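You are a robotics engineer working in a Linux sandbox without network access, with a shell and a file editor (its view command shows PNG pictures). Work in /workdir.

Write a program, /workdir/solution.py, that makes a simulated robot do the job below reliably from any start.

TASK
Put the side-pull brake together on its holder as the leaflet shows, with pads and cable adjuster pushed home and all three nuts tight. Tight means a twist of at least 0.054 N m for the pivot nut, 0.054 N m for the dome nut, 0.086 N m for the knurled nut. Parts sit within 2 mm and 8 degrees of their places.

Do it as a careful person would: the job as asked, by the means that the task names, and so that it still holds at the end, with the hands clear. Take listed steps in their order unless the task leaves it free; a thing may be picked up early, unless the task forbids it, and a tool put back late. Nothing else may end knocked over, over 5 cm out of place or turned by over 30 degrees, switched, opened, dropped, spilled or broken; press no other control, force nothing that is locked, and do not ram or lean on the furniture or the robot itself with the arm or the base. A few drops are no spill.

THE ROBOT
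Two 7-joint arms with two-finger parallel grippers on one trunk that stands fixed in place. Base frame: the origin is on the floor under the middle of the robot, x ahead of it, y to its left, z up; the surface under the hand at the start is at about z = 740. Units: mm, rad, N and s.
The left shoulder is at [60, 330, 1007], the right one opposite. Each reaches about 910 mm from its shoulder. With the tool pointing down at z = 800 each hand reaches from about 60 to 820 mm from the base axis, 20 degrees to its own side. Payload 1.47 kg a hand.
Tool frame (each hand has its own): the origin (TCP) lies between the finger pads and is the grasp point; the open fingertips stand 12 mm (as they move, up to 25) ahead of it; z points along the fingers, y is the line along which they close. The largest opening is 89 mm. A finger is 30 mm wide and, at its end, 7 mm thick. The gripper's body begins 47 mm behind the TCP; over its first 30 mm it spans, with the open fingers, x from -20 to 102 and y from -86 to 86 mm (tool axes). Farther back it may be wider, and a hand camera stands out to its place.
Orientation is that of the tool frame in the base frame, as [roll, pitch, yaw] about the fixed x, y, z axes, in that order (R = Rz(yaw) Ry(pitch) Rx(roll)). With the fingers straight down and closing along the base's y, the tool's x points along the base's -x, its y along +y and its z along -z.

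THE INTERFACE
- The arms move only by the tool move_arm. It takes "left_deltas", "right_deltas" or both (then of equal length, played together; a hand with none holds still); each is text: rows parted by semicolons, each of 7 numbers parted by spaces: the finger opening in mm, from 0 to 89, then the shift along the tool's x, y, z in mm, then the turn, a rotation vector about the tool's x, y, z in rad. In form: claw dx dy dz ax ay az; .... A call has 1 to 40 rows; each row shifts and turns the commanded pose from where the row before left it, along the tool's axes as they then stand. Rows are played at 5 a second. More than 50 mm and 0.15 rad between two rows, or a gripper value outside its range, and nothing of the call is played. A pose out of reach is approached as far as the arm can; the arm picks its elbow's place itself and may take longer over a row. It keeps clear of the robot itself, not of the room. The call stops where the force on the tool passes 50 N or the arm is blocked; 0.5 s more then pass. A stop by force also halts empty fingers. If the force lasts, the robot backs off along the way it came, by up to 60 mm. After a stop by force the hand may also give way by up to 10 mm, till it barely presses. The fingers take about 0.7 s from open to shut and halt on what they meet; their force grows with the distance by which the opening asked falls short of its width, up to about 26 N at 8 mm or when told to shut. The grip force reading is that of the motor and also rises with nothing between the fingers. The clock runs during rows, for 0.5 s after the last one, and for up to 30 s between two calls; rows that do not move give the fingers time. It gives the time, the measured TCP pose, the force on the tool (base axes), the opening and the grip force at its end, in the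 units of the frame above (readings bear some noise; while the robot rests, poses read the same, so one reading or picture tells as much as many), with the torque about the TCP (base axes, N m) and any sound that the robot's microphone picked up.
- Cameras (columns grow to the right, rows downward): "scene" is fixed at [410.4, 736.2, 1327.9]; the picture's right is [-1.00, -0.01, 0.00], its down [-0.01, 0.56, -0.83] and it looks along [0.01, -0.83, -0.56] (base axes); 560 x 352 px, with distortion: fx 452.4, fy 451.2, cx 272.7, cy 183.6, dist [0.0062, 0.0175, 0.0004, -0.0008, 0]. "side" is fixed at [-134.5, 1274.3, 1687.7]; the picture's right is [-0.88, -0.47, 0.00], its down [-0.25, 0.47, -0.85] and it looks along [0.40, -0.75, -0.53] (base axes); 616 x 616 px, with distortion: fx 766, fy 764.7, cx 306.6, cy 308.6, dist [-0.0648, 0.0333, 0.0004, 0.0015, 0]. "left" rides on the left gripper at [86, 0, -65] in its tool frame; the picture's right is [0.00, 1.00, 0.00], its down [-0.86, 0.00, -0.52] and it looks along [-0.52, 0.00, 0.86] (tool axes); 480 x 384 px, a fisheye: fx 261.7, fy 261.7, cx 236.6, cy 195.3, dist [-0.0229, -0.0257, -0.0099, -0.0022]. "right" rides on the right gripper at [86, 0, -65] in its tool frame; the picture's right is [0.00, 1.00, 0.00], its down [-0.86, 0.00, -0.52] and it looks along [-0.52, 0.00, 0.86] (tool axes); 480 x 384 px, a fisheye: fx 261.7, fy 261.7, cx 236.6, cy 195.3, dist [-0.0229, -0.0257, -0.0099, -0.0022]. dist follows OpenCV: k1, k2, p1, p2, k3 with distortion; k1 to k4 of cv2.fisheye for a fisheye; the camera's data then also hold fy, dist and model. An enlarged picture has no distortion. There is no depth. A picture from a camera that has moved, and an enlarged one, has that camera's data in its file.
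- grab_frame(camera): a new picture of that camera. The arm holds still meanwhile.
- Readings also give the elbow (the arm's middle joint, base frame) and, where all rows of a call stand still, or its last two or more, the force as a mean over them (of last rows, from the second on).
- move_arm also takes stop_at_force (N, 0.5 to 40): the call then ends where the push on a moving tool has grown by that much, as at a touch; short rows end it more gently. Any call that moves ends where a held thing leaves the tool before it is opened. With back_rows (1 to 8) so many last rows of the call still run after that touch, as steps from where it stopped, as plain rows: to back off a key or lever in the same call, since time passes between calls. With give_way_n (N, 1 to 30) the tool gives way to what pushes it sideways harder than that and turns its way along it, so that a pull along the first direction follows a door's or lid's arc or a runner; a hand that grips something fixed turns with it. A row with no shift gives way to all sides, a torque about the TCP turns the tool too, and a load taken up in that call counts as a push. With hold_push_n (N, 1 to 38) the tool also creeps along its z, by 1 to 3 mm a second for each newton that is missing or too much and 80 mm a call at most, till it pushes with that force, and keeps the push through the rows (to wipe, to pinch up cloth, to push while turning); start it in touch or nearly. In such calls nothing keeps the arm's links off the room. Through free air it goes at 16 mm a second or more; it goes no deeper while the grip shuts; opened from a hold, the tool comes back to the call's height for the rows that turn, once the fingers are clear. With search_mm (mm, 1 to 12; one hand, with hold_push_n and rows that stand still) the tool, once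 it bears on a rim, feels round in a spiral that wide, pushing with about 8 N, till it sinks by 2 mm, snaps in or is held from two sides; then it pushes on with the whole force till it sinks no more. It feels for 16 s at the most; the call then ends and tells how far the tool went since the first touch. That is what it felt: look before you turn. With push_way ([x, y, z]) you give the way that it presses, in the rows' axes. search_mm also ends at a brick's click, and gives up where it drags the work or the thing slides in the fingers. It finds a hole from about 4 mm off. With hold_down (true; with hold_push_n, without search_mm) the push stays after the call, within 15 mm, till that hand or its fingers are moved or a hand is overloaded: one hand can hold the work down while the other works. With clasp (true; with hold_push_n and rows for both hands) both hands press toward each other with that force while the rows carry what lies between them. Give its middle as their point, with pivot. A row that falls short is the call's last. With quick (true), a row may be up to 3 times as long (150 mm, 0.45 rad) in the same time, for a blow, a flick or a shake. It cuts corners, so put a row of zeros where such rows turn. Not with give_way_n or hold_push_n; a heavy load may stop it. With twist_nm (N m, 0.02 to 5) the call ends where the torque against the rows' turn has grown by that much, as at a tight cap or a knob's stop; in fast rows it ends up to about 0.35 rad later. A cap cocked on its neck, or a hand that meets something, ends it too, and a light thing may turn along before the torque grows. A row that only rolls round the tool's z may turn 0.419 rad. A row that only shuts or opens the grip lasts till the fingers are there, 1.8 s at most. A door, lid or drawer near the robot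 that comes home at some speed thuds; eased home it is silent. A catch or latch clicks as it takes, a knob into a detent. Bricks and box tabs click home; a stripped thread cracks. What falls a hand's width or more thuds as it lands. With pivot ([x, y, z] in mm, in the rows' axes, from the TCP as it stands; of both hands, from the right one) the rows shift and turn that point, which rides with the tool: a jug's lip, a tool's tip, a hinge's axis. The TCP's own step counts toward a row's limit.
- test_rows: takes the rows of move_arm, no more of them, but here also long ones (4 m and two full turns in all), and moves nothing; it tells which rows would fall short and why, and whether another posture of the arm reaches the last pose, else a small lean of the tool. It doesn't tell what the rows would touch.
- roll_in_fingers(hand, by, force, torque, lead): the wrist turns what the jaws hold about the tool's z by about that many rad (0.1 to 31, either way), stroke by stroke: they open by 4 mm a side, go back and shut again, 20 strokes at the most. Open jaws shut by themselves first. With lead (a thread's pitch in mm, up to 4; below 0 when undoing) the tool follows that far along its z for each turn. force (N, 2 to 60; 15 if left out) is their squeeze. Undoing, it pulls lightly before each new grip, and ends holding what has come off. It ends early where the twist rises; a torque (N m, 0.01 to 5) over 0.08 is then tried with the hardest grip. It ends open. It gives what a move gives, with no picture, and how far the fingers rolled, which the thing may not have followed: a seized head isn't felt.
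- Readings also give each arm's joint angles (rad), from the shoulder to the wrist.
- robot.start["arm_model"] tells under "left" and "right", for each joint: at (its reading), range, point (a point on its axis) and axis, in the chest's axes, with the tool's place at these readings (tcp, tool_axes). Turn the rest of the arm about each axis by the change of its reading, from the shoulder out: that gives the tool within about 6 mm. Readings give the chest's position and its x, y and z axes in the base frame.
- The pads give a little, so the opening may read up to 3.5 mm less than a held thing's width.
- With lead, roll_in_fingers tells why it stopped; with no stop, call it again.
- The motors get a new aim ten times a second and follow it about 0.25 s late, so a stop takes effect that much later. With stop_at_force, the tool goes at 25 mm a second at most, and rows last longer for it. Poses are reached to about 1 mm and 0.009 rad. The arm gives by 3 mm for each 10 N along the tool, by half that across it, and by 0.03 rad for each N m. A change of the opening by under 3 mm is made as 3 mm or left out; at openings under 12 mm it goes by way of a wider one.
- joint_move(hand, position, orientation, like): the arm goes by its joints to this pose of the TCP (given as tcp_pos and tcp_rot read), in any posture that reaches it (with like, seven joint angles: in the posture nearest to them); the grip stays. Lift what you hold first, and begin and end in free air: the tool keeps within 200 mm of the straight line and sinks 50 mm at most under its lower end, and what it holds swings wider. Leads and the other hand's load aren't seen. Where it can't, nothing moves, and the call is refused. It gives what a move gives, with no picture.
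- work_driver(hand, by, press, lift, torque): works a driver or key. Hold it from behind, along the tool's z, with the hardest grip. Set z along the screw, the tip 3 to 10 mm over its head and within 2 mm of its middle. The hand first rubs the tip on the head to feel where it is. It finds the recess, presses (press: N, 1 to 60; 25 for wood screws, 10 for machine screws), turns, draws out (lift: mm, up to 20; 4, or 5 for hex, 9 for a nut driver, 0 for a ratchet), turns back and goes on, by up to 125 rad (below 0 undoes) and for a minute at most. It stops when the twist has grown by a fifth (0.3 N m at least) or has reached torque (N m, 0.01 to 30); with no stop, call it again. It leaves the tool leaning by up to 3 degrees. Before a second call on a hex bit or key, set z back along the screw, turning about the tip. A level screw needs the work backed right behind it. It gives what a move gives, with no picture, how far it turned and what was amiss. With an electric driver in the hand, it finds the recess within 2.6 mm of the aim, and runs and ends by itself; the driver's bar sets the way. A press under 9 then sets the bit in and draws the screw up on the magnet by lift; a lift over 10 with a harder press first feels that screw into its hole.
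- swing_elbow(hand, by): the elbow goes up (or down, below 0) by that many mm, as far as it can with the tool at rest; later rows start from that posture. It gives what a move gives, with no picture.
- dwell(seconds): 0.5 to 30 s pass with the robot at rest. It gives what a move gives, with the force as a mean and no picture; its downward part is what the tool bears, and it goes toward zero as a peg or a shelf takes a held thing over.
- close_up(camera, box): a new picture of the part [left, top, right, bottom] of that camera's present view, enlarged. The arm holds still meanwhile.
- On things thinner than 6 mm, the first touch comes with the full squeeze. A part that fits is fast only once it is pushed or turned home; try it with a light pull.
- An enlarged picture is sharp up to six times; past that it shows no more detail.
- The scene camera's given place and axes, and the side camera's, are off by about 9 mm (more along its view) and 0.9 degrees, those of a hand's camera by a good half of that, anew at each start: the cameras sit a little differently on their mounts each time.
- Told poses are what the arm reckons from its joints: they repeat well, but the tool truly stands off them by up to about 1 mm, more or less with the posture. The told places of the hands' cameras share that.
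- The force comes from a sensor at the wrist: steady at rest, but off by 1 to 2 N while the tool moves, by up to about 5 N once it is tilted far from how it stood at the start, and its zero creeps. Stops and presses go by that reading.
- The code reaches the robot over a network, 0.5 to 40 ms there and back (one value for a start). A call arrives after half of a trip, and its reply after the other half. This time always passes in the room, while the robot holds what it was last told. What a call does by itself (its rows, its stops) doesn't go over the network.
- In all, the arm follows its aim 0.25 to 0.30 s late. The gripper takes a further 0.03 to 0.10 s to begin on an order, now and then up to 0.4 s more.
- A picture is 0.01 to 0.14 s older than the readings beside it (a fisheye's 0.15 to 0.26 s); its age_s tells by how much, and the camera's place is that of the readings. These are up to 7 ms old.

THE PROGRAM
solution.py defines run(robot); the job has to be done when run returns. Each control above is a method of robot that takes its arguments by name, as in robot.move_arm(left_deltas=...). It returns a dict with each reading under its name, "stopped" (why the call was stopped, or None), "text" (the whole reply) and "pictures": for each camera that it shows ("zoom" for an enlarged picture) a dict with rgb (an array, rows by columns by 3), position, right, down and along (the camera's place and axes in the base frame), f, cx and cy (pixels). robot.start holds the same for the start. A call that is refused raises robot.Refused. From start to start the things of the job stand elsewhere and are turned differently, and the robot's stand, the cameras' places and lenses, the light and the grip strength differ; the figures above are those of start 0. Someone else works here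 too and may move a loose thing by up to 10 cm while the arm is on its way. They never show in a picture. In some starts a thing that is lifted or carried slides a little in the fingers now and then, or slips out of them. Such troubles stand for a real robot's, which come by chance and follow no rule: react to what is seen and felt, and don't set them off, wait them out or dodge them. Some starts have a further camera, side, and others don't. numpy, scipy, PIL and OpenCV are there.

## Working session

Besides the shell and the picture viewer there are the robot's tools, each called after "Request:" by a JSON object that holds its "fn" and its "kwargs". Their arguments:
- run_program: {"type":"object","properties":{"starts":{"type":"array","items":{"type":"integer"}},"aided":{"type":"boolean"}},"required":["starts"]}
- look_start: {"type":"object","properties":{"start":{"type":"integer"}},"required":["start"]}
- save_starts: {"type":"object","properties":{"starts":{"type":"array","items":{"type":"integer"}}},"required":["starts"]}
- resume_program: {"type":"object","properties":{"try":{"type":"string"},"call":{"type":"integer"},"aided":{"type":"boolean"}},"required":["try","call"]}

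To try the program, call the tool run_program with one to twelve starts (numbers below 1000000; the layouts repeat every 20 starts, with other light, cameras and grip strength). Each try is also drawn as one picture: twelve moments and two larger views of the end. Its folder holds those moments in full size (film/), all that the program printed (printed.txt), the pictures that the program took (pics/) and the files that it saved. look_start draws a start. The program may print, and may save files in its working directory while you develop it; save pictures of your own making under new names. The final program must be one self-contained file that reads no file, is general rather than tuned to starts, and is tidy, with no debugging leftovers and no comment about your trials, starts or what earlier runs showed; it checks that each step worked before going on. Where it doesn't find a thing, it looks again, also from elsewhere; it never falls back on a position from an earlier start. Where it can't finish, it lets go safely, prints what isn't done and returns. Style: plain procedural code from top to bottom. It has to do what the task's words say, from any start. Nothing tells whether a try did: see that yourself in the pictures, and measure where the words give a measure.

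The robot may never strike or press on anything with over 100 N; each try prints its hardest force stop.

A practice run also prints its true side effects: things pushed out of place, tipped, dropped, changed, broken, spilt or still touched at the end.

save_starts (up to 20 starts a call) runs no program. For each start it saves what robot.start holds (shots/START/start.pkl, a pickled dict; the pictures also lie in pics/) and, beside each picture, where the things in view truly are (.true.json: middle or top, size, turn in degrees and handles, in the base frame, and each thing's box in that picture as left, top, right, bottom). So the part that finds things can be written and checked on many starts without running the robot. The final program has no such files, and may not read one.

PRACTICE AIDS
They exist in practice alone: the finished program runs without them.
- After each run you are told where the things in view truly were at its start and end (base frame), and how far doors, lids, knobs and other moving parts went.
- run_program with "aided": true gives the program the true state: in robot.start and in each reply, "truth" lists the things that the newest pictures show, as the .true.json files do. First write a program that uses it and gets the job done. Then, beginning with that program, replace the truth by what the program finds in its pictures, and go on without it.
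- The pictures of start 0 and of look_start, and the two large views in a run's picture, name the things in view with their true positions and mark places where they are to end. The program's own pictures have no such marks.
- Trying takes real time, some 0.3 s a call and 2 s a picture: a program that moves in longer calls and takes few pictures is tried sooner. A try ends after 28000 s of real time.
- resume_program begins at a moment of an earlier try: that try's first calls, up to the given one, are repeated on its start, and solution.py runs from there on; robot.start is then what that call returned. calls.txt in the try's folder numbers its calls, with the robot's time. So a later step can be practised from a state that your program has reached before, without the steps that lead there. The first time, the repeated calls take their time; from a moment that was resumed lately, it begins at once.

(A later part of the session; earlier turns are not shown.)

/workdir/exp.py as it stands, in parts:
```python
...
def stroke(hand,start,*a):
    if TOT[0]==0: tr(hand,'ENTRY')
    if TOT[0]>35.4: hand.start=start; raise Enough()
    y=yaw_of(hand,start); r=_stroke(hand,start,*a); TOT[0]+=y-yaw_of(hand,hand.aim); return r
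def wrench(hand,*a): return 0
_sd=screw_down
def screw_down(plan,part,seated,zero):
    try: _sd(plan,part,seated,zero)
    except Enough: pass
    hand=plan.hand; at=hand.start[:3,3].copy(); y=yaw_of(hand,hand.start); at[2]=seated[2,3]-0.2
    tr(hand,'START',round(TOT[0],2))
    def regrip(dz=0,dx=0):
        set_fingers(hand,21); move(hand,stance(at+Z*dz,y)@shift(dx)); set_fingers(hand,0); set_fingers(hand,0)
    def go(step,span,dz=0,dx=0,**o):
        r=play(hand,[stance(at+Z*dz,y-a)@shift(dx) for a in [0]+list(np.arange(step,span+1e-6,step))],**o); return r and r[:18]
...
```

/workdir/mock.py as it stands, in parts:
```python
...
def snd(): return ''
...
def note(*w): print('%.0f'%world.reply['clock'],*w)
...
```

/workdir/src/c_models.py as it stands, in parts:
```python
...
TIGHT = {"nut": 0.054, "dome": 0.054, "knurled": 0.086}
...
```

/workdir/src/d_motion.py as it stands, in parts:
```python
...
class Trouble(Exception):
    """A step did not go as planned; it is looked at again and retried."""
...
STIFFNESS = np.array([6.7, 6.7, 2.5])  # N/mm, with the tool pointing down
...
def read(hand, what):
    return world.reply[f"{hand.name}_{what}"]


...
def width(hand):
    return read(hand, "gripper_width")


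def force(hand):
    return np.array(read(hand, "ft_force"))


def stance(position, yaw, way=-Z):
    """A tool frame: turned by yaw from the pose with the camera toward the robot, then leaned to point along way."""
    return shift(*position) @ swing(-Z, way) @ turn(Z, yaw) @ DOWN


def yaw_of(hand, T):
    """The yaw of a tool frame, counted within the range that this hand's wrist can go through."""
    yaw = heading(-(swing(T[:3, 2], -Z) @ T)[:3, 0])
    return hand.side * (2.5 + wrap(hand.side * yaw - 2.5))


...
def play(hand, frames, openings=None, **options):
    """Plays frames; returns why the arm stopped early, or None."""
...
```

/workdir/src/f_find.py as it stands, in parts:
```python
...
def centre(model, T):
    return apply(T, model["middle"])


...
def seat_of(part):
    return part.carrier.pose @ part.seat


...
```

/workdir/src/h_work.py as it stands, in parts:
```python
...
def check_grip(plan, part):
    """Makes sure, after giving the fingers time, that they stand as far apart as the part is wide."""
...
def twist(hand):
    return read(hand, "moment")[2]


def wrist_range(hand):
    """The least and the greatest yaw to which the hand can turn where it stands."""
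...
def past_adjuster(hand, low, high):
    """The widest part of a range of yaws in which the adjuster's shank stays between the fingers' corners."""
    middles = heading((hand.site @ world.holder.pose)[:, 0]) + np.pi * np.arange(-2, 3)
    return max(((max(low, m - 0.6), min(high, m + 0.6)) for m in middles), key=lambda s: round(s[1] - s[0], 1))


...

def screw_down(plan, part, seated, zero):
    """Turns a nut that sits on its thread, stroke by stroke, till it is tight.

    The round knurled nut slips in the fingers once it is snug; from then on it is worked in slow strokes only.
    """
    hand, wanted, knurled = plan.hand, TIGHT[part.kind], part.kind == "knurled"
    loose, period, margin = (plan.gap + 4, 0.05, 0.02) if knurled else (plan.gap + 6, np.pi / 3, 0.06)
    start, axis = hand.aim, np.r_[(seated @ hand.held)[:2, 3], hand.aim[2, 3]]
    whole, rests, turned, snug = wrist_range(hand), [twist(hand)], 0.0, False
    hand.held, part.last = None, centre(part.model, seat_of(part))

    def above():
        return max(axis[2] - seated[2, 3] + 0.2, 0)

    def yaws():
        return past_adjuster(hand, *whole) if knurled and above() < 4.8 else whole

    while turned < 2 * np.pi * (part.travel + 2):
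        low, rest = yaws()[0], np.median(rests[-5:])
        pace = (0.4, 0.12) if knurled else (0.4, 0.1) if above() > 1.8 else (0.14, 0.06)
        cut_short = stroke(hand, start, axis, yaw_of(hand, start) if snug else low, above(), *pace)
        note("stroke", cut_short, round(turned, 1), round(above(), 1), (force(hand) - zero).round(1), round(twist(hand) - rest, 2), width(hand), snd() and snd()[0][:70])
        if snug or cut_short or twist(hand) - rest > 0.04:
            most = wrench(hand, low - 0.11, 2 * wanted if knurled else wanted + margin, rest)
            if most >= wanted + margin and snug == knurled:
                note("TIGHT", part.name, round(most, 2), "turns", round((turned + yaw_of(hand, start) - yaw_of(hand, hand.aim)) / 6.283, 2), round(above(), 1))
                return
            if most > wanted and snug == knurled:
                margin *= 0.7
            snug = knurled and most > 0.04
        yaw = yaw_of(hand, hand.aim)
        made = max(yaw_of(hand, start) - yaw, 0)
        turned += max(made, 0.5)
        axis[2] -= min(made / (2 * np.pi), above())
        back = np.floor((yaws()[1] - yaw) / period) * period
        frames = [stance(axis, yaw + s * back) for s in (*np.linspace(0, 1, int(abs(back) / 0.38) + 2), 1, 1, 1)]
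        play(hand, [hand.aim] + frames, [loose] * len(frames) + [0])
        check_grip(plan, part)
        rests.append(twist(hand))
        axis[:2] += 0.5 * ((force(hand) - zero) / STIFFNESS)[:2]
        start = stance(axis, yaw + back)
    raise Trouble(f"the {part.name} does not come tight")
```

```bash
cd /workdir; for s in 301 315 309 316; do echo == $s; grep -E "ENTRY|START|RAMP|TECH|PEAK|rolled|EXC|TROUBLE" runs/046_start$s/log.txt | sed 's/, 79[0-9].0)//g; s/\[(//g; s/stopped in row/row/' | cut -c1-130; done
```

```text
== 301
344 ENTRY tool -89.8 twist 0.02 w 16.0 F 20.2 [ 0.  -1.2  0.1] truth -119.0, 801.0)]
463 START 35.97 tool -148.4 twist 0.02 w 15.6 F 19.9 [ 0.  -0.1  0. ] truth -23.0]
470 RAMP thr 0.035 row 12  hand -14.8 nut -24.0] -39.0] twist -0.01 [-0.6 -0.5  0.2]
483 RAMP thr 0.035 None hand -51.6 nut -39.0] -91.0] twist -0.01 [-0.5  0.3  1.4]
495 RAMP thr 0.035 row 30  hand -46.5 nut -91.0] -121.0] twist -0.04 [-0.8  0.3  0.5]
508 RAMP thr 0.05 None hand -51.5 nut -121.0] -128.0] twist 0.06 [-0.5 -0.2  0.4]
521 RAMP thr 0.05 None hand -51.5 nut -128.0] -130.0] twist 0.06 [-0.2  0.3  0.3]
529 TECH mid None nut -130.0] -131.0] twist 0.12 dt 2.4 [0.1 0.1 0.3]
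537 TECH mid None nut -131.0] -132.0] twist 0.06 dt 2.4 [-0.1  1.8  0.2]
546 TECH mid None nut -131.0] -132.0] twist 0.11 dt 2.4 [-0.8  1.7  0.3]
555   PEAK mid 0.1 None -133.0]
562 TECH fast None nut -133.0] -133.0] twist 0.04 dt 1.4 [-0.1  2.1  0.3]
569 TECH fast None nut -133.0] -134.0] twist 0.06 dt 1.3 [-0.1  2.3  0.2]
577 TECH fast None nut -133.0] -134.0] twist 0.04 dt 1.4 [0.4 2.1 0. ]
586 TECH deep None nut -134.0] -134.0] twist 0.05 dt 2.7 [-0.2  0.1  0.6]
594 TECH deep None nut -134.0] -135.0] twist 0.05 dt 2.7 [0.1 2.4 0.4]
602 TECH deep None nut -135.0] -135.0] twist 0.06 dt 2.8 [ 0.1 -0.1  0.3]
611   PEAK deep 0.1 row 10  -135.0]
621   PEAK deep 0.13 None -136.0]
629 TECH shallow None nut -136.0] -137.0] twist 0.05 dt 2.8 [-0.1 -0.1  0.4]
638 TECH shallow None nut -137.0] -137.0] twist 0.06 dt 2.7 [-0.4  0.   0.2]
646 TECH shallow None nut -137.0] -138.0] twist 0.07 dt 2.8 [1.5 1.1 0.2]
656   PEAK shallow 0.1 None -139.0]
664 TECH edge None nut -138.0] -139.0] twist 0.06 dt 3.2 [-0.2  1.2  0.4]
672 TECH edge None nut -139.0] -139.0] twist 0.04 dt 3.2 [-0.3  1.1  0.3]
681 TECH edge None nut -138.0] -140.0] twist 0.09 dt 3.1 [-0.6  0.5  0.2]
690   PEAK edge 0.1 None -140.0]
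695 TECH quick a move was refused: row 2 steps farther than a row can; nothing moved
708 TECH slow None nut -139.0] -141.0] twist 0.06 dt 8.6 [-0.3 -0.5  0.5]
721 TECH slow None nut -140.0] -141.0] twist 0.07 dt 8.6 [ 0.1 -0.1  0.5]
734 TECH slow None nut -140.0] -142.0] twist 0.07 dt 8.5 [ 0.1 -0.3  0.5]
751 0.1 ['fingers rolled: 0.506', 'strokes: 2', 'stopped: the twist at the wrist rose to the torque asked for']
751 rolled tool -177.0 twist 0.01 w 25.2 F 0.1 [0.2 0.  0.1] truth -141.0]
761 0.13 ['fingers rolled: 1.501', 'strokes: 2']
761 rolled tool -234.0 twist -0.01 w 25.2 F 0.0 [-0.2 -0.1  0.3] truth -142.0]
772 0.16 ['fingers rolled: 1.501', 'strokes: 2']
772 rolled tool -234.7 twist 0.0 w 25.2 F 0.2 [-0.1 -0.1  0.4] truth -142.0]
782 0.5 ['fingers rolled: 1.501', 'strokes: 2']
782 rolled tool -234.1 twist 0.0 w 25.2 F 0.1 [-0.3 -0.2  0. ] truth -143.0]
== 315
160 TROUBLE row 22 (left hand): the held thing left the tool; the commanded pose is now the measured one
403 ENTRY tool 178.4 twist -0.01 w 15.9 F 20.7 [-1.1 -0.4  0.8] truth -27.0, 801.0)]
527 START 36.38 tool 211.2 twist 0.0 w 15.9 F 20.6 [-0.3  0.1  0.2] truth 46.0]
538 RAMP thr 0.035 None hand -51.5 nut 47.0] -5.0] twist 0.01 [ 0.3 -0.2  0.5]
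545 RAMP thr 0.035 row 3 ( hand -2.0 nut -6.0] -7.0] twist -0.01 [-0.3  0.   0.2]
552 RAMP thr 0.05 row 5 ( hand -6.1 nut -7.0] -13.0] twist 0.0 [-0.4  0.2  0.3]
565 RAMP thr 0.065 row 27  hand -42.3 nut -13.0] -33.0] twist -0.01 [-0.4  0.1  0.6]
572 RAMP thr 0.08 row 4 ( hand -1.6 nut -33.0] -32.0] twist -0.04 [-0.9 -0.1  0.2]
583 RAMP thr 0.095 None hand -51.5 nut -33.0] -37.0] twist 0.06 [0.1 0.3 0.2]
595 RAMP thr 0.095 None hand -51.5 nut -37.0] -39.0] twist 0.06 [ 0.4 -0.1  0. ]
603 TECH mid None nut -39.0] -40.0] twist 0.07 dt 2.4 [-0.2  0.3  0.6]
611 TECH mid None nut -39.0] -40.0] twist 0.06 dt 2.3 [-0.1  0.6  0.5]
620 TECH mid None nut -40.0] -41.0] twist 0.08 dt 2.4 [0.1 0.5 0.5]
629   PEAK mid 0.1 None -42.0]
636 TECH fast None nut -42.0] -42.0] twist 0.1 dt 1.3 [0.8 1.6 0.6]
643 TECH fast None nut -42.0] -42.0] twist 0.12 dt 1.3 [ 1.4 -0.4 -0.1]
650 TECH fast None nut -42.0] -43.0] twist 0.07 dt 1.3 [0.3 0.3 0.3]
659 TECH deep None nut -43.0] -44.0] twist 0.07 dt 2.7 [-0.1  0.3  0.7]
667 TECH deep None nut -43.0] -44.0] twist 0.07 dt 2.8 [ 0.2 -0.2  0.7]
676 TECH deep None nut -44.0] -45.0] twist 0.05 dt 2.7 [-0.3  0.2  0.9]
685   PEAK deep 0.1 None -45.0]
693 TECH shallow None nut -45.0] -46.0] twist 0.05 dt 2.7 [-0.4 -0.3  0.5]
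701 TECH shallow None nut -46.0] -46.0] twist 0.07 dt 2.8 [ 0.3 -0.5  0.1]
710 TECH shallow None nut -46.0] -47.0] twist 0.08 dt 2.7 [0.1 0.3 0.3]
719   PEAK shallow 0.1 None -48.0]
727 TECH edge None nut -47.0] -48.0] twist 0.07 dt 3.1 [ 0.6  0.6 -0.1]
736 TECH edge None nut -48.0] -48.0] twist 0.09 dt 3.1 [ 0.1 -0.4  0.2]
744 TECH edge None nut -48.0] -49.0] twist 0.08 dt 3.2 [-0.3 -1.3  0. ]
753   PEAK edge 0.1 None -49.0]
758 TECH quick a move was refused: row 2 steps farther than a row can; nothing moved
771 TECH slow None nut -49.0] -50.0] twist 0.09 dt 8.6 [ 0.3 -0.2  0.3]
784 TECH slow None nut -50.0] -51.0] twist 0.09 dt 8.5 [ 0.1 -0.4 -0.1]
797 TECH slow None nut -49.0] -51.0] twist 0.08 dt 8.6 [ 0.2 -0.2  0.1]
812 0.1 ['fingers rolled: 0.035', 'strokes: 2', 'stopped: the twist at the wrist rose to the torque asked for']
812 rolled tool 199.6 twist 0.0 w 24.8 F 0.1 [0.  0.  0.7] truth -51.0]
829 0.13 ['fingers rolled: 0.838', 'strokes: 2', 'stopped: the twist at the wrist rose to the torque asked for']
829 rolled tool 180.1 twist 0.0 w 25.1 F 0.2 [-0.2 -0.3  0.4] truth -51.0]
839 0.16 ['fingers rolled: 1.501', 'strokes: 2']
839 rolled tool 125.4 twist 0.01 w 25.1 F 0.0 [0.  0.  0.7] truth -52.0]
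849 0.5 ['fingers rolled: 1.501', 'strokes: 2']
849 rolled tool 125.1 twist 0.01 w 24.8 F 0.1 [-0.1 -0.1  0.6] truth -53.0]
== 309
360 ENTRY tool -89.7 twist -0.01 w 16.0 F 20.5 [ 0.4 -0.1  0.6] truth -105.0, 801.0)]
484 START 36.12 tool -145.5 twist -0.03 w 16.0 F 21.1 [ 0.2  0.  -0.7] truth -14.0]
495 RAMP thr 0.035 None hand -51.5 nut -14.0] -66.0] twist 0.0 [ 0.4 -0.3 -0.8]
508 RAMP thr 0.035 None hand -51.5 nut -65.0] -114.0] twist 0.08 [ 0.4 -0.3 -0.5]
520 RAMP thr 0.035 None hand -51.5 nut -114.0] -116.0] twist 0.07 [ 0.2 -0.5 -0.7]
532 RAMP thr 0.035 None hand -51.5 nut -116.0] -118.0] twist 0.04 [ 0.1 -0.9 -0.5]
540 TECH mid None nut -118.0] -119.0] twist 0.03 dt 2.4 [ 0.8  1.9 -0.7]
549 TECH mid None nut -119.0] -120.0] twist 0.07 dt 2.4 [ 0.7  2.3 -0.6]
557 TECH mid None nut -119.0] -120.0] twist 0.08 dt 2.3 [ 1.2  2.2 -0.7]
567   PEAK mid 0.1 None -121.0]
573 TECH fast None nut -121.0] -121.0] twist -0.04 dt 1.3 [-0.3  1.4 -0.5]
581 TECH fast None nut -121.0] -122.0] twist 0.01 dt 1.4 [ 0.   0.8 -0.6]
588 TECH fast None nut -121.0] -122.0] twist 0.04 dt 1.3 [ 0.8  2.  -0.6]
597 TECH deep None nut -122.0] -122.0] twist 0.07 dt 2.8 [ 1.   1.9 -0.2]
606 TECH deep None nut -122.0] -123.0] twist 0.06 dt 2.8 [ 0.6  1.6 -0.3]
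614 TECH deep None nut -123.0] -124.0] twist 0.1 dt 2.7 [ 0.9  1.1 -0.4]
624   PEAK deep 0.1 None -124.0]
632 TECH shallow None nut -124.0] -125.0] twist 0.06 dt 2.7 [ 0.2 -0.1 -0.4]
640 TECH shallow None nut -125.0] -125.0] twist 0.07 dt 2.8 [ 0.7  1.9 -0.2]
649 TECH shallow None nut -125.0] -126.0] twist 0.06 dt 2.7 [-0.1  2.3 -0.5]
659   PEAK shallow 0.1 None -126.0]
668 TECH edge None nut -126.0] -127.0] twist 0.02 dt 3.1 [-0.1 -0.4  0. ]
676 TECH edge None nut -126.0] -127.0] twist 0.0 dt 3.2 [-0.2  0.6 -0.1]
684 TECH edge None nut -127.0] -128.0] twist 0.0 dt 3.1 [ 0.6  0.5 -0.2]
691   PEAK edge 0.1 row 5 ( -127.0]
700   PEAK edge 0.13 None -128.0]
705 TECH quick a move was refused: row 2 steps farther than a row can; nothing moved
718 TECH slow None nut -128.0] -129.0] twist 0.11 dt 8.5 [ 0.2 -0.4 -0.2]
731 TECH slow None nut -129.0] -130.0] twist 0.08 dt 8.6 [ 0.4 -0.7 -0.2]
744 TECH slow None nut -130.0] -131.0] twist 0.07 dt 8.6 [ 0.  -0.4 -0.2]
760 0.1 ['fingers rolled: 0.209', 'strokes: 2', 'stopped: the twist at the wrist rose to the torque asked for']
760 rolled tool -162.2 twist -0.02 w 24.8 F 0.1 [ 0.2 -0.6 -0.3] truth -131.0]
778 0.13 ['fingers rolled: 0.908', 'strokes: 2', 'stopped: the twist at the wrist rose to the torque asked for']
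778 rolled tool -213.8 twist -0.02 w 25.2 F 0.0 [ 0.3 -0.5 -0.1] truth -132.0]
789 0.16 ['fingers rolled: 1.501', 'strokes: 2']
789 rolled tool -231.1 twist -0.02 w 25.2 F 0.1 [ 0.5 -0.2 -0.4] truth -131.0]
800 0.5 ['fingers rolled: 1.501', 'strokes: 2']
800 rolled tool -231.6 twist -0.02 w 25.2 F 0.1 [ 0.3 -0.3 -0.5] truth -132.0]
== 316
408 ENTRY tool -90.1 twist 0.0 w 16.0 F 27.7 [ 0.3 -0.4  0.7] truth -138.0, 801.0)]
526 START 36.47 tool -145.5 twist 0.0 w 16.0 F 28.3 [ 0.3 -0.3  0.1] truth -70.0]
538 RAMP thr 0.035 None hand -51.6 nut -70.0] -122.0] twist 0.01 [ 0.4 -0.3  0. ]
550 RAMP thr 0.035 None hand -51.5 nut -122.0] -154.0] twist 0.1 [0.2 0.1 0.2]
563 RAMP thr 0.035 None hand -51.5 nut -154.0] -157.0] twist 0.12 [ 0.2 -0.1 -0.1]
575 RAMP thr 0.035 None hand -51.5 nut -157.0] -159.0] twist 0.12 [ 0.1 -0.5 -0.1]
583 TECH mid None nut -159.0] -160.0] twist 0.06 dt 2.4 [-0.7 -2.1  0.8]
592 TECH mid None nut -160.0] -161.0] twist 0.06 dt 2.4 [ 0.3 -0.6  0.2]
600 TECH mid None nut -161.0] -161.0] twist 0.08 dt 2.3 [0.1 0.  0.2]
610   PEAK mid 0.1 None -162.0]
616 TECH fast None nut -162.0] -163.0] twist 0.07 dt 1.4 [ 1.1 -0.5  0. ]
624 TECH fast None nut -162.0] -163.0] twist 0.08 dt 1.4 [ 0.7 -0.1  0. ]
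631 TECH fast None nut -163.0] -163.0] twist 0.04 dt 1.4 [ 0.   0.4 -0.1]
640 TECH deep None nut -163.0] -164.0] twist 0.13 dt 2.8 [-0.3 -0.4  0. ]
649 TECH deep None nut -164.0] -165.0] twist 0.14 dt 2.8 [ 0.7  0.3 -0.2]
658 TECH deep None nut -164.0] -166.0] twist 0.13 dt 2.8 [-0.1 -0.1 -0.1]
667   PEAK deep 0.1 None -166.0]
675 TECH shallow None nut -166.0] -167.0] twist 0.12 dt 2.8 [ 0.3  0.1 -0.2]
684 TECH shallow None nut -167.0] -168.0] twist 0.12 dt 2.9 [ 0.1 -0.3  0.1]
693 TECH shallow None nut -167.0] -168.0] twist 0.14 dt 2.7 [-1.1  0.1  0.1]
700   PEAK shallow 0.1 row 3 ( -167.0]
708   PEAK shallow 0.13 None -169.0]
716 TECH edge None nut -168.0] -166.0] twist 0.01 dt 3.2 [ 3.7  0.1 -0.1]
725 TECH edge None nut -168.0] -167.0] twist -0.01 dt 3.2 [ 4.3 -0.1 -0.2]
733 TECH edge None nut -168.0] -168.0] twist 0.12 dt 3.2 [ 4.2  0.7 -0.2]
742   PEAK edge 0.1 row 10  -169.0]
751   PEAK edge 0.13 None -169.0]
757 TECH quick a move was refused: row 2 steps farther than a row can; nothing moved
770 TECH slow None nut -171.0] -173.0] twist 0.13 dt 8.9 [ 0.5 -0.4 -0.3]
784 TECH slow None nut -173.0] -175.0] twist 0.14 dt 8.6 [ 0.5 -0.3 -0.4]
797 TECH slow None nut -174.0] -176.0] twist 0.15 dt 8.6 [ 0.1 -0.1  0.2]
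812 0.1 ['fingers rolled: 0.017', 'strokes: 2', 'stopped: the twist at the wrist rose to the torque asked for']
812 rolled tool -148.1 twist -0.01 w 24.8 F 0.1 [ 0.5 -0.4 -0.4] truth -174.0]
826 0.13 ['fingers rolled: 0.017', 'strokes: 2', 'stopped: the twist at the wrist rose to the torque asked for']
826 rolled tool -154.2 twist -0.01 w 24.8 F 0.0 [ 0.5 -0.1 -0.4] truth -174.0]
840 0.16 ['fingers rolled: 0.279', 'strokes: 2', 'stopped: the twist at the wrist rose to the torque asked for']
840 rolled tool -164.6 twist -0.01 w 24.8 F 0.0 [ 0.4 -0.4 -0.1] truth -174.0]
848 0.5 ['fingers rolled: 1.501', 'strokes: 2']
848 rolled tool -231.4 twist -0.01 w 24.8 F 0.2 [ 0.6 -0.6 -0.2] truth -176.0]
```

```bash
cd /workdir; awk '$1>=425 && $1<=520' runs/045_start318/log.txt | cut -c1-200; echo; awk '$1>=630 && $1<=760' runs/045_start311/log.txt | cut -c1-200; echo; awk '$1>=440 && $1<=606' runs/045_start302/log.txt | cut -c1-160
```

```text
427 seat second brass washer 0.66 [-0.27 -0.15  0.02] [ 0.1 -0.2  0.1] 62
427 DONE second brass washer
427 REAL 998 cpu 65
427 PLAN fitting_plans pivot nut left 0.4 18 [ 0.   0.  25.4] yaws 3.14 3.14 leans [0. 0.] z 50.0 unreachable 0
433 hover pivot nut 0.8 [ 0.1 -0.4  0. ] 63
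439 reached False [0.2  0.12 0.35] [ 0.3 -0.1 -0.3]
440 closed 10.1 10 27.7 [ 0.1  0.  -0.3]
446 held pivot nut [1.32 0.03 0.  ] [ 0.   0.  -0.1] 0.76 64
446 holder [-0.24  0.03  0.12] 0.66 at [-0.2 -0.2] -0.0 arms [(0.4, array([ 0.2, -0.3])), (-0.1, array([ 0.1, -0. ]))]
448 above [ 0.45 -0.61 -3.47]
451 advance 2.17 [2.7 0.5 0.1]
459 feel 2.17 [ 1.2 -0.7  0.2] ['the left tool went since the first touch: [-0.3, -0.1, 0.0]', 'stopped in row 1 (left hand): it sank and bears again, or is held from two sides; the commanded pose is 
459 entry [ 0.86 -0.51  2.13] [ 1.2 -0.5  0. ]
461 advance -0.27 [ 0.4  0.1 -0.3]
461 held pivot nut [ 0.2  -0.05  0.  ] [ 0.  0. -0.] 0.76 65
461 holder [ 0.14  0.01 -0.04] 0.67 at [-0.1 -0.2] 0.0 arms [(0.4, array([ 0.2, -0.4])), (-0.1, array([ 0.1, -0. ]))]
463 above [-0.33  0.46 -3.33]
466 advance 2.33 [ 2.9  0.7 -0.1]
474 feel 2.33 [ 0.6  0.4 -0.3] ['the left tool went since the first touch: [-0.4, -0.3, 0.0]', 'stopped in row 1 (left hand): it sank and bears again, or is held from two sides; the commanded pose is 
474 entry [0.57 0.06 1.97] [ 1.   0.3 -0.4]
477 advance 0.57 [0.2 0.2 0.3]
477 held pivot nut [0.21 0.02 0.  ] [0. 0. 0.] 0.72 66
477 holder [-0.35 -0.03  0.11] 0.67 at [-0.4 -0.2] 0.0 arms [(0.4, array([ 0.2, -0.5])), (-0.1, array([ 0.1, -0.1]))]
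478 above [ 0.35  0.48 -3.17]
481 advance 2.27 [ 2.6  0.7 -0.1]
488 feel 2.27 [0.7 0.  0.8] ['the left tool went since the first touch: [-0.3, 0.2, 0.0]', 'stopped in row 1 (left hand): it sank and bears again, or is held from two sides; the commanded pose is now 
488 entry [ 0.96 -0.12  2.03] [0.9 0.3 0.7]
490 advance 10.03 [ 0.3 -0.2 -0.6]
490 TROUBLE the pivot nut does not go in
499 holder [-0.17 -0.13  0.09] 0.73 at [-0.6 -0.4] 0.1 arms [(0.6, array([ 0.3, -0.5])), (-0.1, array([ 0.1, -0. ]))]
499 REAL 1339 cpu 68
500 seat pivot nut 0.65 [-0.07 -0.1   7.14] [ 0.2 -0.   0.1] 68
504 seat pivot nut 0.69 [-0.28  0.39  6.95] [-0.1 -0.2  0.3] 69
504 PLAN fitting_plans pivot nut left 0.4 18 [ 0.   0.  25.4] yaws 3.15 3.15 leans [0. 0.] z 50.0 unreachable 0
517 reached False [-0.17 -0.32 -0.12] [ 0.2  0.2 -0.3]
518 closed 10.1 10 28.3 [-0.7 -0.9 -0.1]
518 range 0.1 4.6

633 PLAN fitting_plans second brass washer left 1.3 25 [ 0.   0.  22.3] yaws 0.26 1.57 leans [0. 0.] z 50.7 unreachable 0
637 hover second brass washer 0.63 [0.2 0.3 0. ] 73
643 reached False [ 0.31 -0.02 -0.07] [-0.2 -0.3  0.2]
644 closed 16.8 16.6 25.7 [-0.3 -0.3  0.1]
651 WOUND left [2.948, -0.719, -2.079, 1.831, -0.735, 1.045, -0.401] [485. -21. 842.]
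656 unwound left [0.145, -0.691, -0.496, 2.471, -0.318, 1.312, -2.307] 
658 unwound left [0.55, 0.01, -0.047, 1.936, 0.002, 1.194, -1.639] 
660 held second brass washer [-0.52  0.05 -0.  ] [-0.   0.3 -0. ] 0.77 74
660 holder [-0.17  0.54  0.17] 0.58 at [ 0.1 -0. ] -0.2 arms [(0.2, array([-0. , -0.2])), (-0.6, array([0., 0.]))]
662 above [-0.87 -0.7  -4.13]
666 advance 4.84 [-0.8  0.2  0. ]
676 feel -3.46 [ 0.6 -0.5  0.5] ['the left tool went since the first touch: [-1.0, 0.8, 0.0]', 'stopped in row 1 (left hand): it sank and bears again, or is held from two sides; the commanded pose is 
676 entry [-1.5   0.1  10.47] [ 0.2 -0.7  0.5]
680 seat second brass washer 0.62 [ 0.07 -0.26 -0.73] [-0.1 -0.1  0. ] 75
680 DONE second brass washer
680 REAL 1460 cpu 101
680 PLAN fitting_plans pivot nut left 0.4 18 [ 0.   0.  25.4] yaws 3.14 3.14 leans [0. 0.] z 50.0 unreachable 0
686 hover pivot nut 0.81 [-0.1 -0.   0. ] 76
692 reached False [-0.13 -0.08  0.16] [-0.6 -0.2  0.1]
694 closed 10.1 10 25.9 [-0.3 -0.2  0. ]
700 held pivot nut [ 1.62 -0.05  0.  ] [0. 0. 0.] 0.69 77
700 holder [ 0.31 -0.15  0.2 ] 0.61 at [ 0.4 -0.2] -0.2 arms [(-0.1, array([ 0.1, -0.3])), (-0.8, array([ 0., -0.]))]
701 above [-0.04  0.04 -3.69]
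704 advance 2.79 [1.4 1.5 0.2]
713 feel 4.19 [0.1 0.1 1. ] ['the left tool went since the first touch: [-3.9, 5.4, 1.3]', 'stopped in row 1 (left hand): the held thing left the tool; the commanded pose is now the measured one']
713 entry [-2.75 -5.45  0.11] [-0.3  0.   1.1]
716 advance -0.19 [-0.5  0.  -0.1]
718 TROUBLE the pivot nut is not in the fingers
727 holder [-1.23  0.44 -0.06] 0.7 at [-0.8  0.3] 0.1 arms [(0.0, array([ 0.2, -0.4])), (-0.7, array([ 0.1, -0.1]))]
727 REAL 1620 cpu 102
729 seat pivot nut 0.73 [-0.13 -0.17  7.18] [ 0.1 -0.   1.3] 79
733 PLAN fitting_plans pivot nut right 0.9 18 [ 0.   0.  25.4] yaws -2.07 -1.57 leans [0. 0.] z 50.0 unreachable 0
744 reached False [ 0.18 -0.16 -0.45] [-0.2  0.3  0.1]
745 closed 10.1 10 26.1 [1.2 0.2 0.5]
745 range -4.6 -0.1
747 stroke False 0.0 7.4 [ 0.2 -1.4  0. ] 0.0 10.1 
754 stroke False 2.5 7.0 [ 0.3 -1.1  0. ] 0.0 10.1 

441 held pivot nut [-0.85 -0.02 -0.  ] [ 0. -0. -0.] 0.67 61
441 holder [ 0.23 -0.14 -0.06] 0.66 at [ 0.2 -0.3] -0.0 arms [(-0.2, array([ 0.2, -0.3])), (-0.9, array([ 0.1, -0. ]))]
443 above [ 0.39 -0.22 -3.7 ]
446 advance 3.2 [-0.2 -0.3  1.3]
455 feel -0.5 [0.2 0.3 0.6] ['the left tool went since the first touch: [-2.2, -0.3, -3.3]', 'stopped in row 1 (left hand): it sank and bears again, or is held 
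455 entry [-1.32  0.18  4.8 ] [0.  0.2 1. ]
455 range 0.1 4.6
458 stroke False 0.0 5.2 [-2.8 -1.1  0. ] -0.01 10.0 
465 stroke True 3.0 4.7 [ 0.  -0.2  0. ] -0.02 10.0 stopped in row 9 (left hand): the torque grew by the amount asked; the
470   wrench [-0.02  0.    0.   -0.   -0.   -0.  ] 0.114 10.0
476 stroke False 5.4 4.3 [-1.6 -0.4  3.3] 0.0 10.0 
483 stroke False 9.3 3.7 [-2.5 -0.4 -0.1] 0.0 10.0 
491 stroke False 13.5 3.0 [-2.1 -0.8  0. ] 0.0 10.0 
498 stroke False 17.7 2.3 [ 0.3 -0.1  0. ] 0.0 10.0 
509 stroke False 21.9 1.7 [ 0.   0.2 -0.2] 0.0 10.0 
515 stroke True 26.1 1.0 [ 0.1 -0.4 -0.1] -0.02 10.0 stopped in row 5 (left hand): the torque grew by the amount asked; the
520   wrench [-0.02  0.    0.   -0.01  0.    0.  ] 0.114 10.0
528 stroke False 26.6 0.9 [-2.3 -1.5  0.4] 0.0 10.0 
540 stroke False 30.3 0.3 [ 0.5 -1.1 -0.2] -0.01 10.0 
548 stroke True 34.5 0 [-0.1 -0.3  0.1] -0.02 5.6 stopped in row 17 (left hand): the torque grew by the amount asked; th
562   wrench [-0.02  0.03  0.05  0.06  0.05  0.03  0.03  0.03  0.02  0.05  0.06  0.07  0.06  0.04  0.02] 0.114 5.6
562 TROUBLE a move was refused: row 2 steps farther than a row can; nothing moved
570 holder [ 0.14 -0.07  0.03] 0.73 at [ 0.3 -0.3] 0.0 arms [(0.9, array([ 0.3, -0.3])), (-0.7, array([ 0.1, -0.1]))]
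570 REAL 1832 cpu 63
571 seat pivot nut 0.58 [-0.14  0.48  0.68] [-0.   0.1 18.1] 63
575 seat pivot nut 0.55 [0.02 0.68 0.19] [-0.  -0.2 17.8] 64
575 PLAN fitting_plans pivot nut left 0.4 18 [ 0.   0.  25.4] yaws 0.31 3.14 leans [0. 0.] z 50.0 unreachable 0
584 reached False [-0.26 -0.33 -0.05] [ 0.  -0.3 -0.1]
585 closed 10.0 10 22.0 [-1.   1.6 -0.1]
585 range 0.1 4.6
586 stroke False 0.0 0.9 [ 0.8 -1.3  0.2] 0.01 10.0 
592 stroke True 0.5 0.8 [ 0.3 -1.6  0.2] -0.02 10.0 stopped in row 6 (left hand): the torque grew by the amount asked; the
597   wrench [-0.02 -0.   -0.   -0.    0.    0.  ] 0.114 10.0
601 stroke True 1.2 0.7 [ 0.8 -0.8  0. ] -0.07 10.0 stopped in row 5 (left hand): the torque grew by the amount asked; the
605   wrench [-0.07  0.06  0.12  0.07  0.13] 0.114 10.4
605 TIGHT pivot nut 0.12 turns 0.28 0.7
```

```bash
cd /workdir; python3 - <<'E'
p='src/h_work.py'; s=open(p).read()
a=s.index('def screw_down'); 
new='''def screw_down(plan, part, seated, zero):
    """Turns a nut that sits on its thread, stroke by stroke, till it is tight.

    The round knurled nut slips in the fingers once it is snug; it is then worked tight in a number of slow passes.
    """
    hand, wanted, knurled = plan.hand, TIGHT[part.kind], part.kind == "knurled"
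    loose, period, margin = (plan.gap + 4, 0.05, wanted) if knurled else (plan.gap + 6, np.pi / 3, 0.06)
    start, axis = hand.aim, np.r_[(seated @ hand.held)[:2, 3], hand.aim[2, 3]]
    whole, rests, passes, turned, snug = wrist_range(hand), [twist(hand)], [], 0.0, False
    hand.held, part.last = None, centre(part.model, seat_of(part))

    def above():
        return max(axis[2] - seated[2, 3] + 0.2, 0)

    def yaws():
        return past_adjuster(hand, *whole) if knurled and above() < 4.8 else whole

    while turned < 2 * np.pi * (part.travel + 2):
        low, rest = yaws()[0], np.median(rests[-5:])
        pace = (0.4, 0.12) if knurled else (0.4, 0.1) if above() > 1.8 else (0.14, 0.06)
        cut_short = stroke(hand, start, axis, yaw_of(hand, start) if snug else low, above(), *pace)
        note("stroke", cut_short, round(turned, 1), round(above(), 1), (force(hand) - zero).round(1), round(twist(hand) - rest, 2), width(hand), snd() and snd()[0][:70])
        if snug or cut_short or twist(hand) - rest > 0.04:
            most = wrench(hand, low - 0.11, wanted + margin, rest)
            if snug := knurled and most > 0.04:
                passes.append(most)
            elif most >= wanted + margin:
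                note("TIGHT", part.name, round(most, 2), "turns", round((turned + yaw_of(hand, start) - yaw_of(hand, hand.aim)) / 6.283, 2), round(above(), 1))
                return
            elif most > wanted:
                margin *= 0.7
            if sum(passes) > (8 if max(passes, default=0) > wanted else 20) * wanted:
                note("TIGHT", part.name, np.round(passes, 2), "turns", round(turned / 6.283, 2))
                if max(passes) <= wanted:
                    print(f"The {part.name} slips in the fingers before it shows the twist asked for.")
                return
        yaw = yaw_of(hand, hand.aim)
        made = max(yaw_of(hand, start) - yaw, 0)
        turned += max(made, 0.5)
        axis[2] -= min(made / (2 * np.pi), above())
        back = np.floor((yaws()[1] - yaw) / period) * period
        frames = [stance(axis, yaw + s * back) for s in (*np.linspace(0, 1, int(abs(back) / 0.38) + 2), 1, 1, 1)]
        play(hand, [hand.aim] + frames, [loose] * len(frames) + [0])
        check_grip(plan, part)
        rests.append(twist(hand))
        axis[:2] += 0.5 * ((force(hand) - zero) / STIFFNESS)[:2]
        start = stance(axis, yaw + back)
    raise Trouble(f"the {part.name} does not come tight")
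'''
open(p,'w').write(s[:a]+new)
E
echo 'LIMIT[:]=[2400,9000]' > exp.py; cat mock.py | head -80
```

```text
"""Crude offline mock: exercises control flow only (vision is stubbed)."""
import sys,random
exec(open('dev.py').read())
seed=int(sys.argv[1]); PF=float(sys.argv[2]); random.seed(seed)
def snd(): return ''
LIMIT=[0,0]
if len(sys.argv)>3: import os as _os; exec(open(sys.argv[3]).read())
def note(*w): print('%.0f'%world.reply['clock'],*w)
SITE=shift(535,30,749)
class Robot:
    class Refused(Exception): pass
    def __init__(s):
        s.T={'left':stance((377,267,1100),0),'right':stance((446,-121,995),0)}; s.w={'left':88.,'right':88.}; s.clock=0; s.turned=0; s.m=0; s.f=np.zeros(3)
        s.j7={'left':random.choice([-2,2]),'right':-2}
        s.start=s.reply()
    def joint_move(s,hand,position,orientation,like):
        s.T[hand]=frame(position,Rotation.from_euler('xyz',orientation).as_matrix()); s.j7[hand]=-2; return s.reply()
    def reply(s,stopped=None):
        r=dict(clock=s.clock,stopped=stopped,text='every row is in reach',pictures={h:dict(f=261.7,cx=236,cy=195,dist=[0,0,0,0],rgb=np.zeros((384,480,3),np.uint8)) for h in s.T})
        for h,T in s.T.items():
            r[h+'_tcp_pos']=T[:3,3].round(1); r[h+'_tcp_rot']=Rotation.from_matrix(T[:3,:3]).as_euler('xyz'); r[h+'_ft_force']=s.f*1; r[h+'_moment']=[0,0,s.m]; r[h+'_gripper_width']=s.w[h]; r[h+'_grasp_force']=0; r[h+'_joint angles']=[0,0,0,0,0,0,s.j7[h]]
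        return r
    def test_rows(s,**k):
        t=list(k.values())[0].split(';'); assert len(t)<=40
        return dict(text='every row is in reach' if random.random()>PF*2 else 'no')
    def move_arm(s,**k):
        h='left' if 'left_deltas' in k else 'right'; rows=[np.array(r.split(),float) for r in k[h+'_deltas'].split(';')]; assert len(rows)<=40
        for r in rows:
            assert 0<=r[0]<=89 and np.linalg.norm(r[1:4])<=50,r
            assert np.linalg.norm(r[4:])<=0.15 or (np.abs(r[4:6]).max()<0.02 and abs(r[6])<=0.419),r
            s.T[h]=s.T[h]@nudge(r[1:]); s.clock+=0.2
            if r[0]>0: s.w[h]=r[0]; s.m=0
            elif s.w[h]>GAP[0]+1: s.w[h]=GAP[0] if random.random()>PF else 0
            if s.m: s.m=min(s.m+0.02,0.13)
            elif TI[0] and r[0]==0 and abs(r[6])>0.03: s.m=0.06
            if 'twist_nm' in k:
                s.turned+=abs(r[6])
                if s.turned>25: s.turned=0; s.m=0.06; TI[0]=1; return s.reply('the torque grew')
        if 'search_mm' in k: assert len(k['push_way'])==3
        s.clock+=0.5
        if 'stop_at_force' in k and random.random()<PF: return s.reply('as much as was asked')
        if random.random()<PF/10: return s.reply('force')
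        return s.reply()
    def close_up(s,camera,box):
        C=s.T[camera]@LENS; assert box[0]>=0 and box[2]<=480 and box[1]>=0 and box[3]<=384,box
        return dict(pictures=dict(zoom=dict(rgb=np.full((120,120,3),100,np.uint8),f=150.,cx=60,cy=60,position=C[:3,3],right=C[:3,0],down=C[:3,1],along=C[:3,2])))
GAP=[10]; TI=[0]
_choose=choose
def choose(p,pl,lim):
    plan=_choose(p,pl,lim)
    TI[0]=0
    if plan: GAP[0]=plan.gap
    return plan
_picture=picture
def picture(h,w):
    v=_picture(h,w); v['n']=0; return v
def fit(sights,start,spread,*a,**k):
    sights(np.array(start,float)); return np.array(start,float),(0.8 if random.random()>PF else 0.1)
def spot_holder(v,top): return np.array([521.,36.]),0.
def find_site(hand): move(hand,stance((400,0,1020),0)); return SITE,look(hand,SITE[:3,3],100)
def colour_match(*a): return 0.8
def likeness(h,v,c): return np.ones(v['rgb'].shape[:2],np.float32)
WHERE={'spacer':shift(108,145,0)@turn(Y,np.pi/2),'red':shift(0,-140,14),'silver':shift(-100,-200,22),'knurled':shift(-105,-20,0),'pad':shift(-210,165,-3.5)@turn(X,np.pi/2)}
def truth_of(part):
    if part.last is not None and -180<part.last[0]<100 and abs(part.last[1])<240: return shift(*part.last[:2],{'red':14,'silver':22}.get(part.kind,0))
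    return WHERE.get(part.kind,part.home)
def blobs(hand,view,colour,radius): return [(0.8,centre(p.model,truth_of(p))) for p in world.parts if p.pose is None and COLOURS[p.kind]==colour]
def recognise(hand,part,views,guess,upset=False):
    T=truth_of(part); return ((0.8 if np.linalg.norm((centre(part.model,T)-guess)[:2])<20 and random.random()>PF else 0.1),T)
_fl=find_leaflet
def find_leaflet(v): _fl(v); world.leaflet=shift(160,0,-9)
R=Robot(); run(R); print('clock',R.clock)
```

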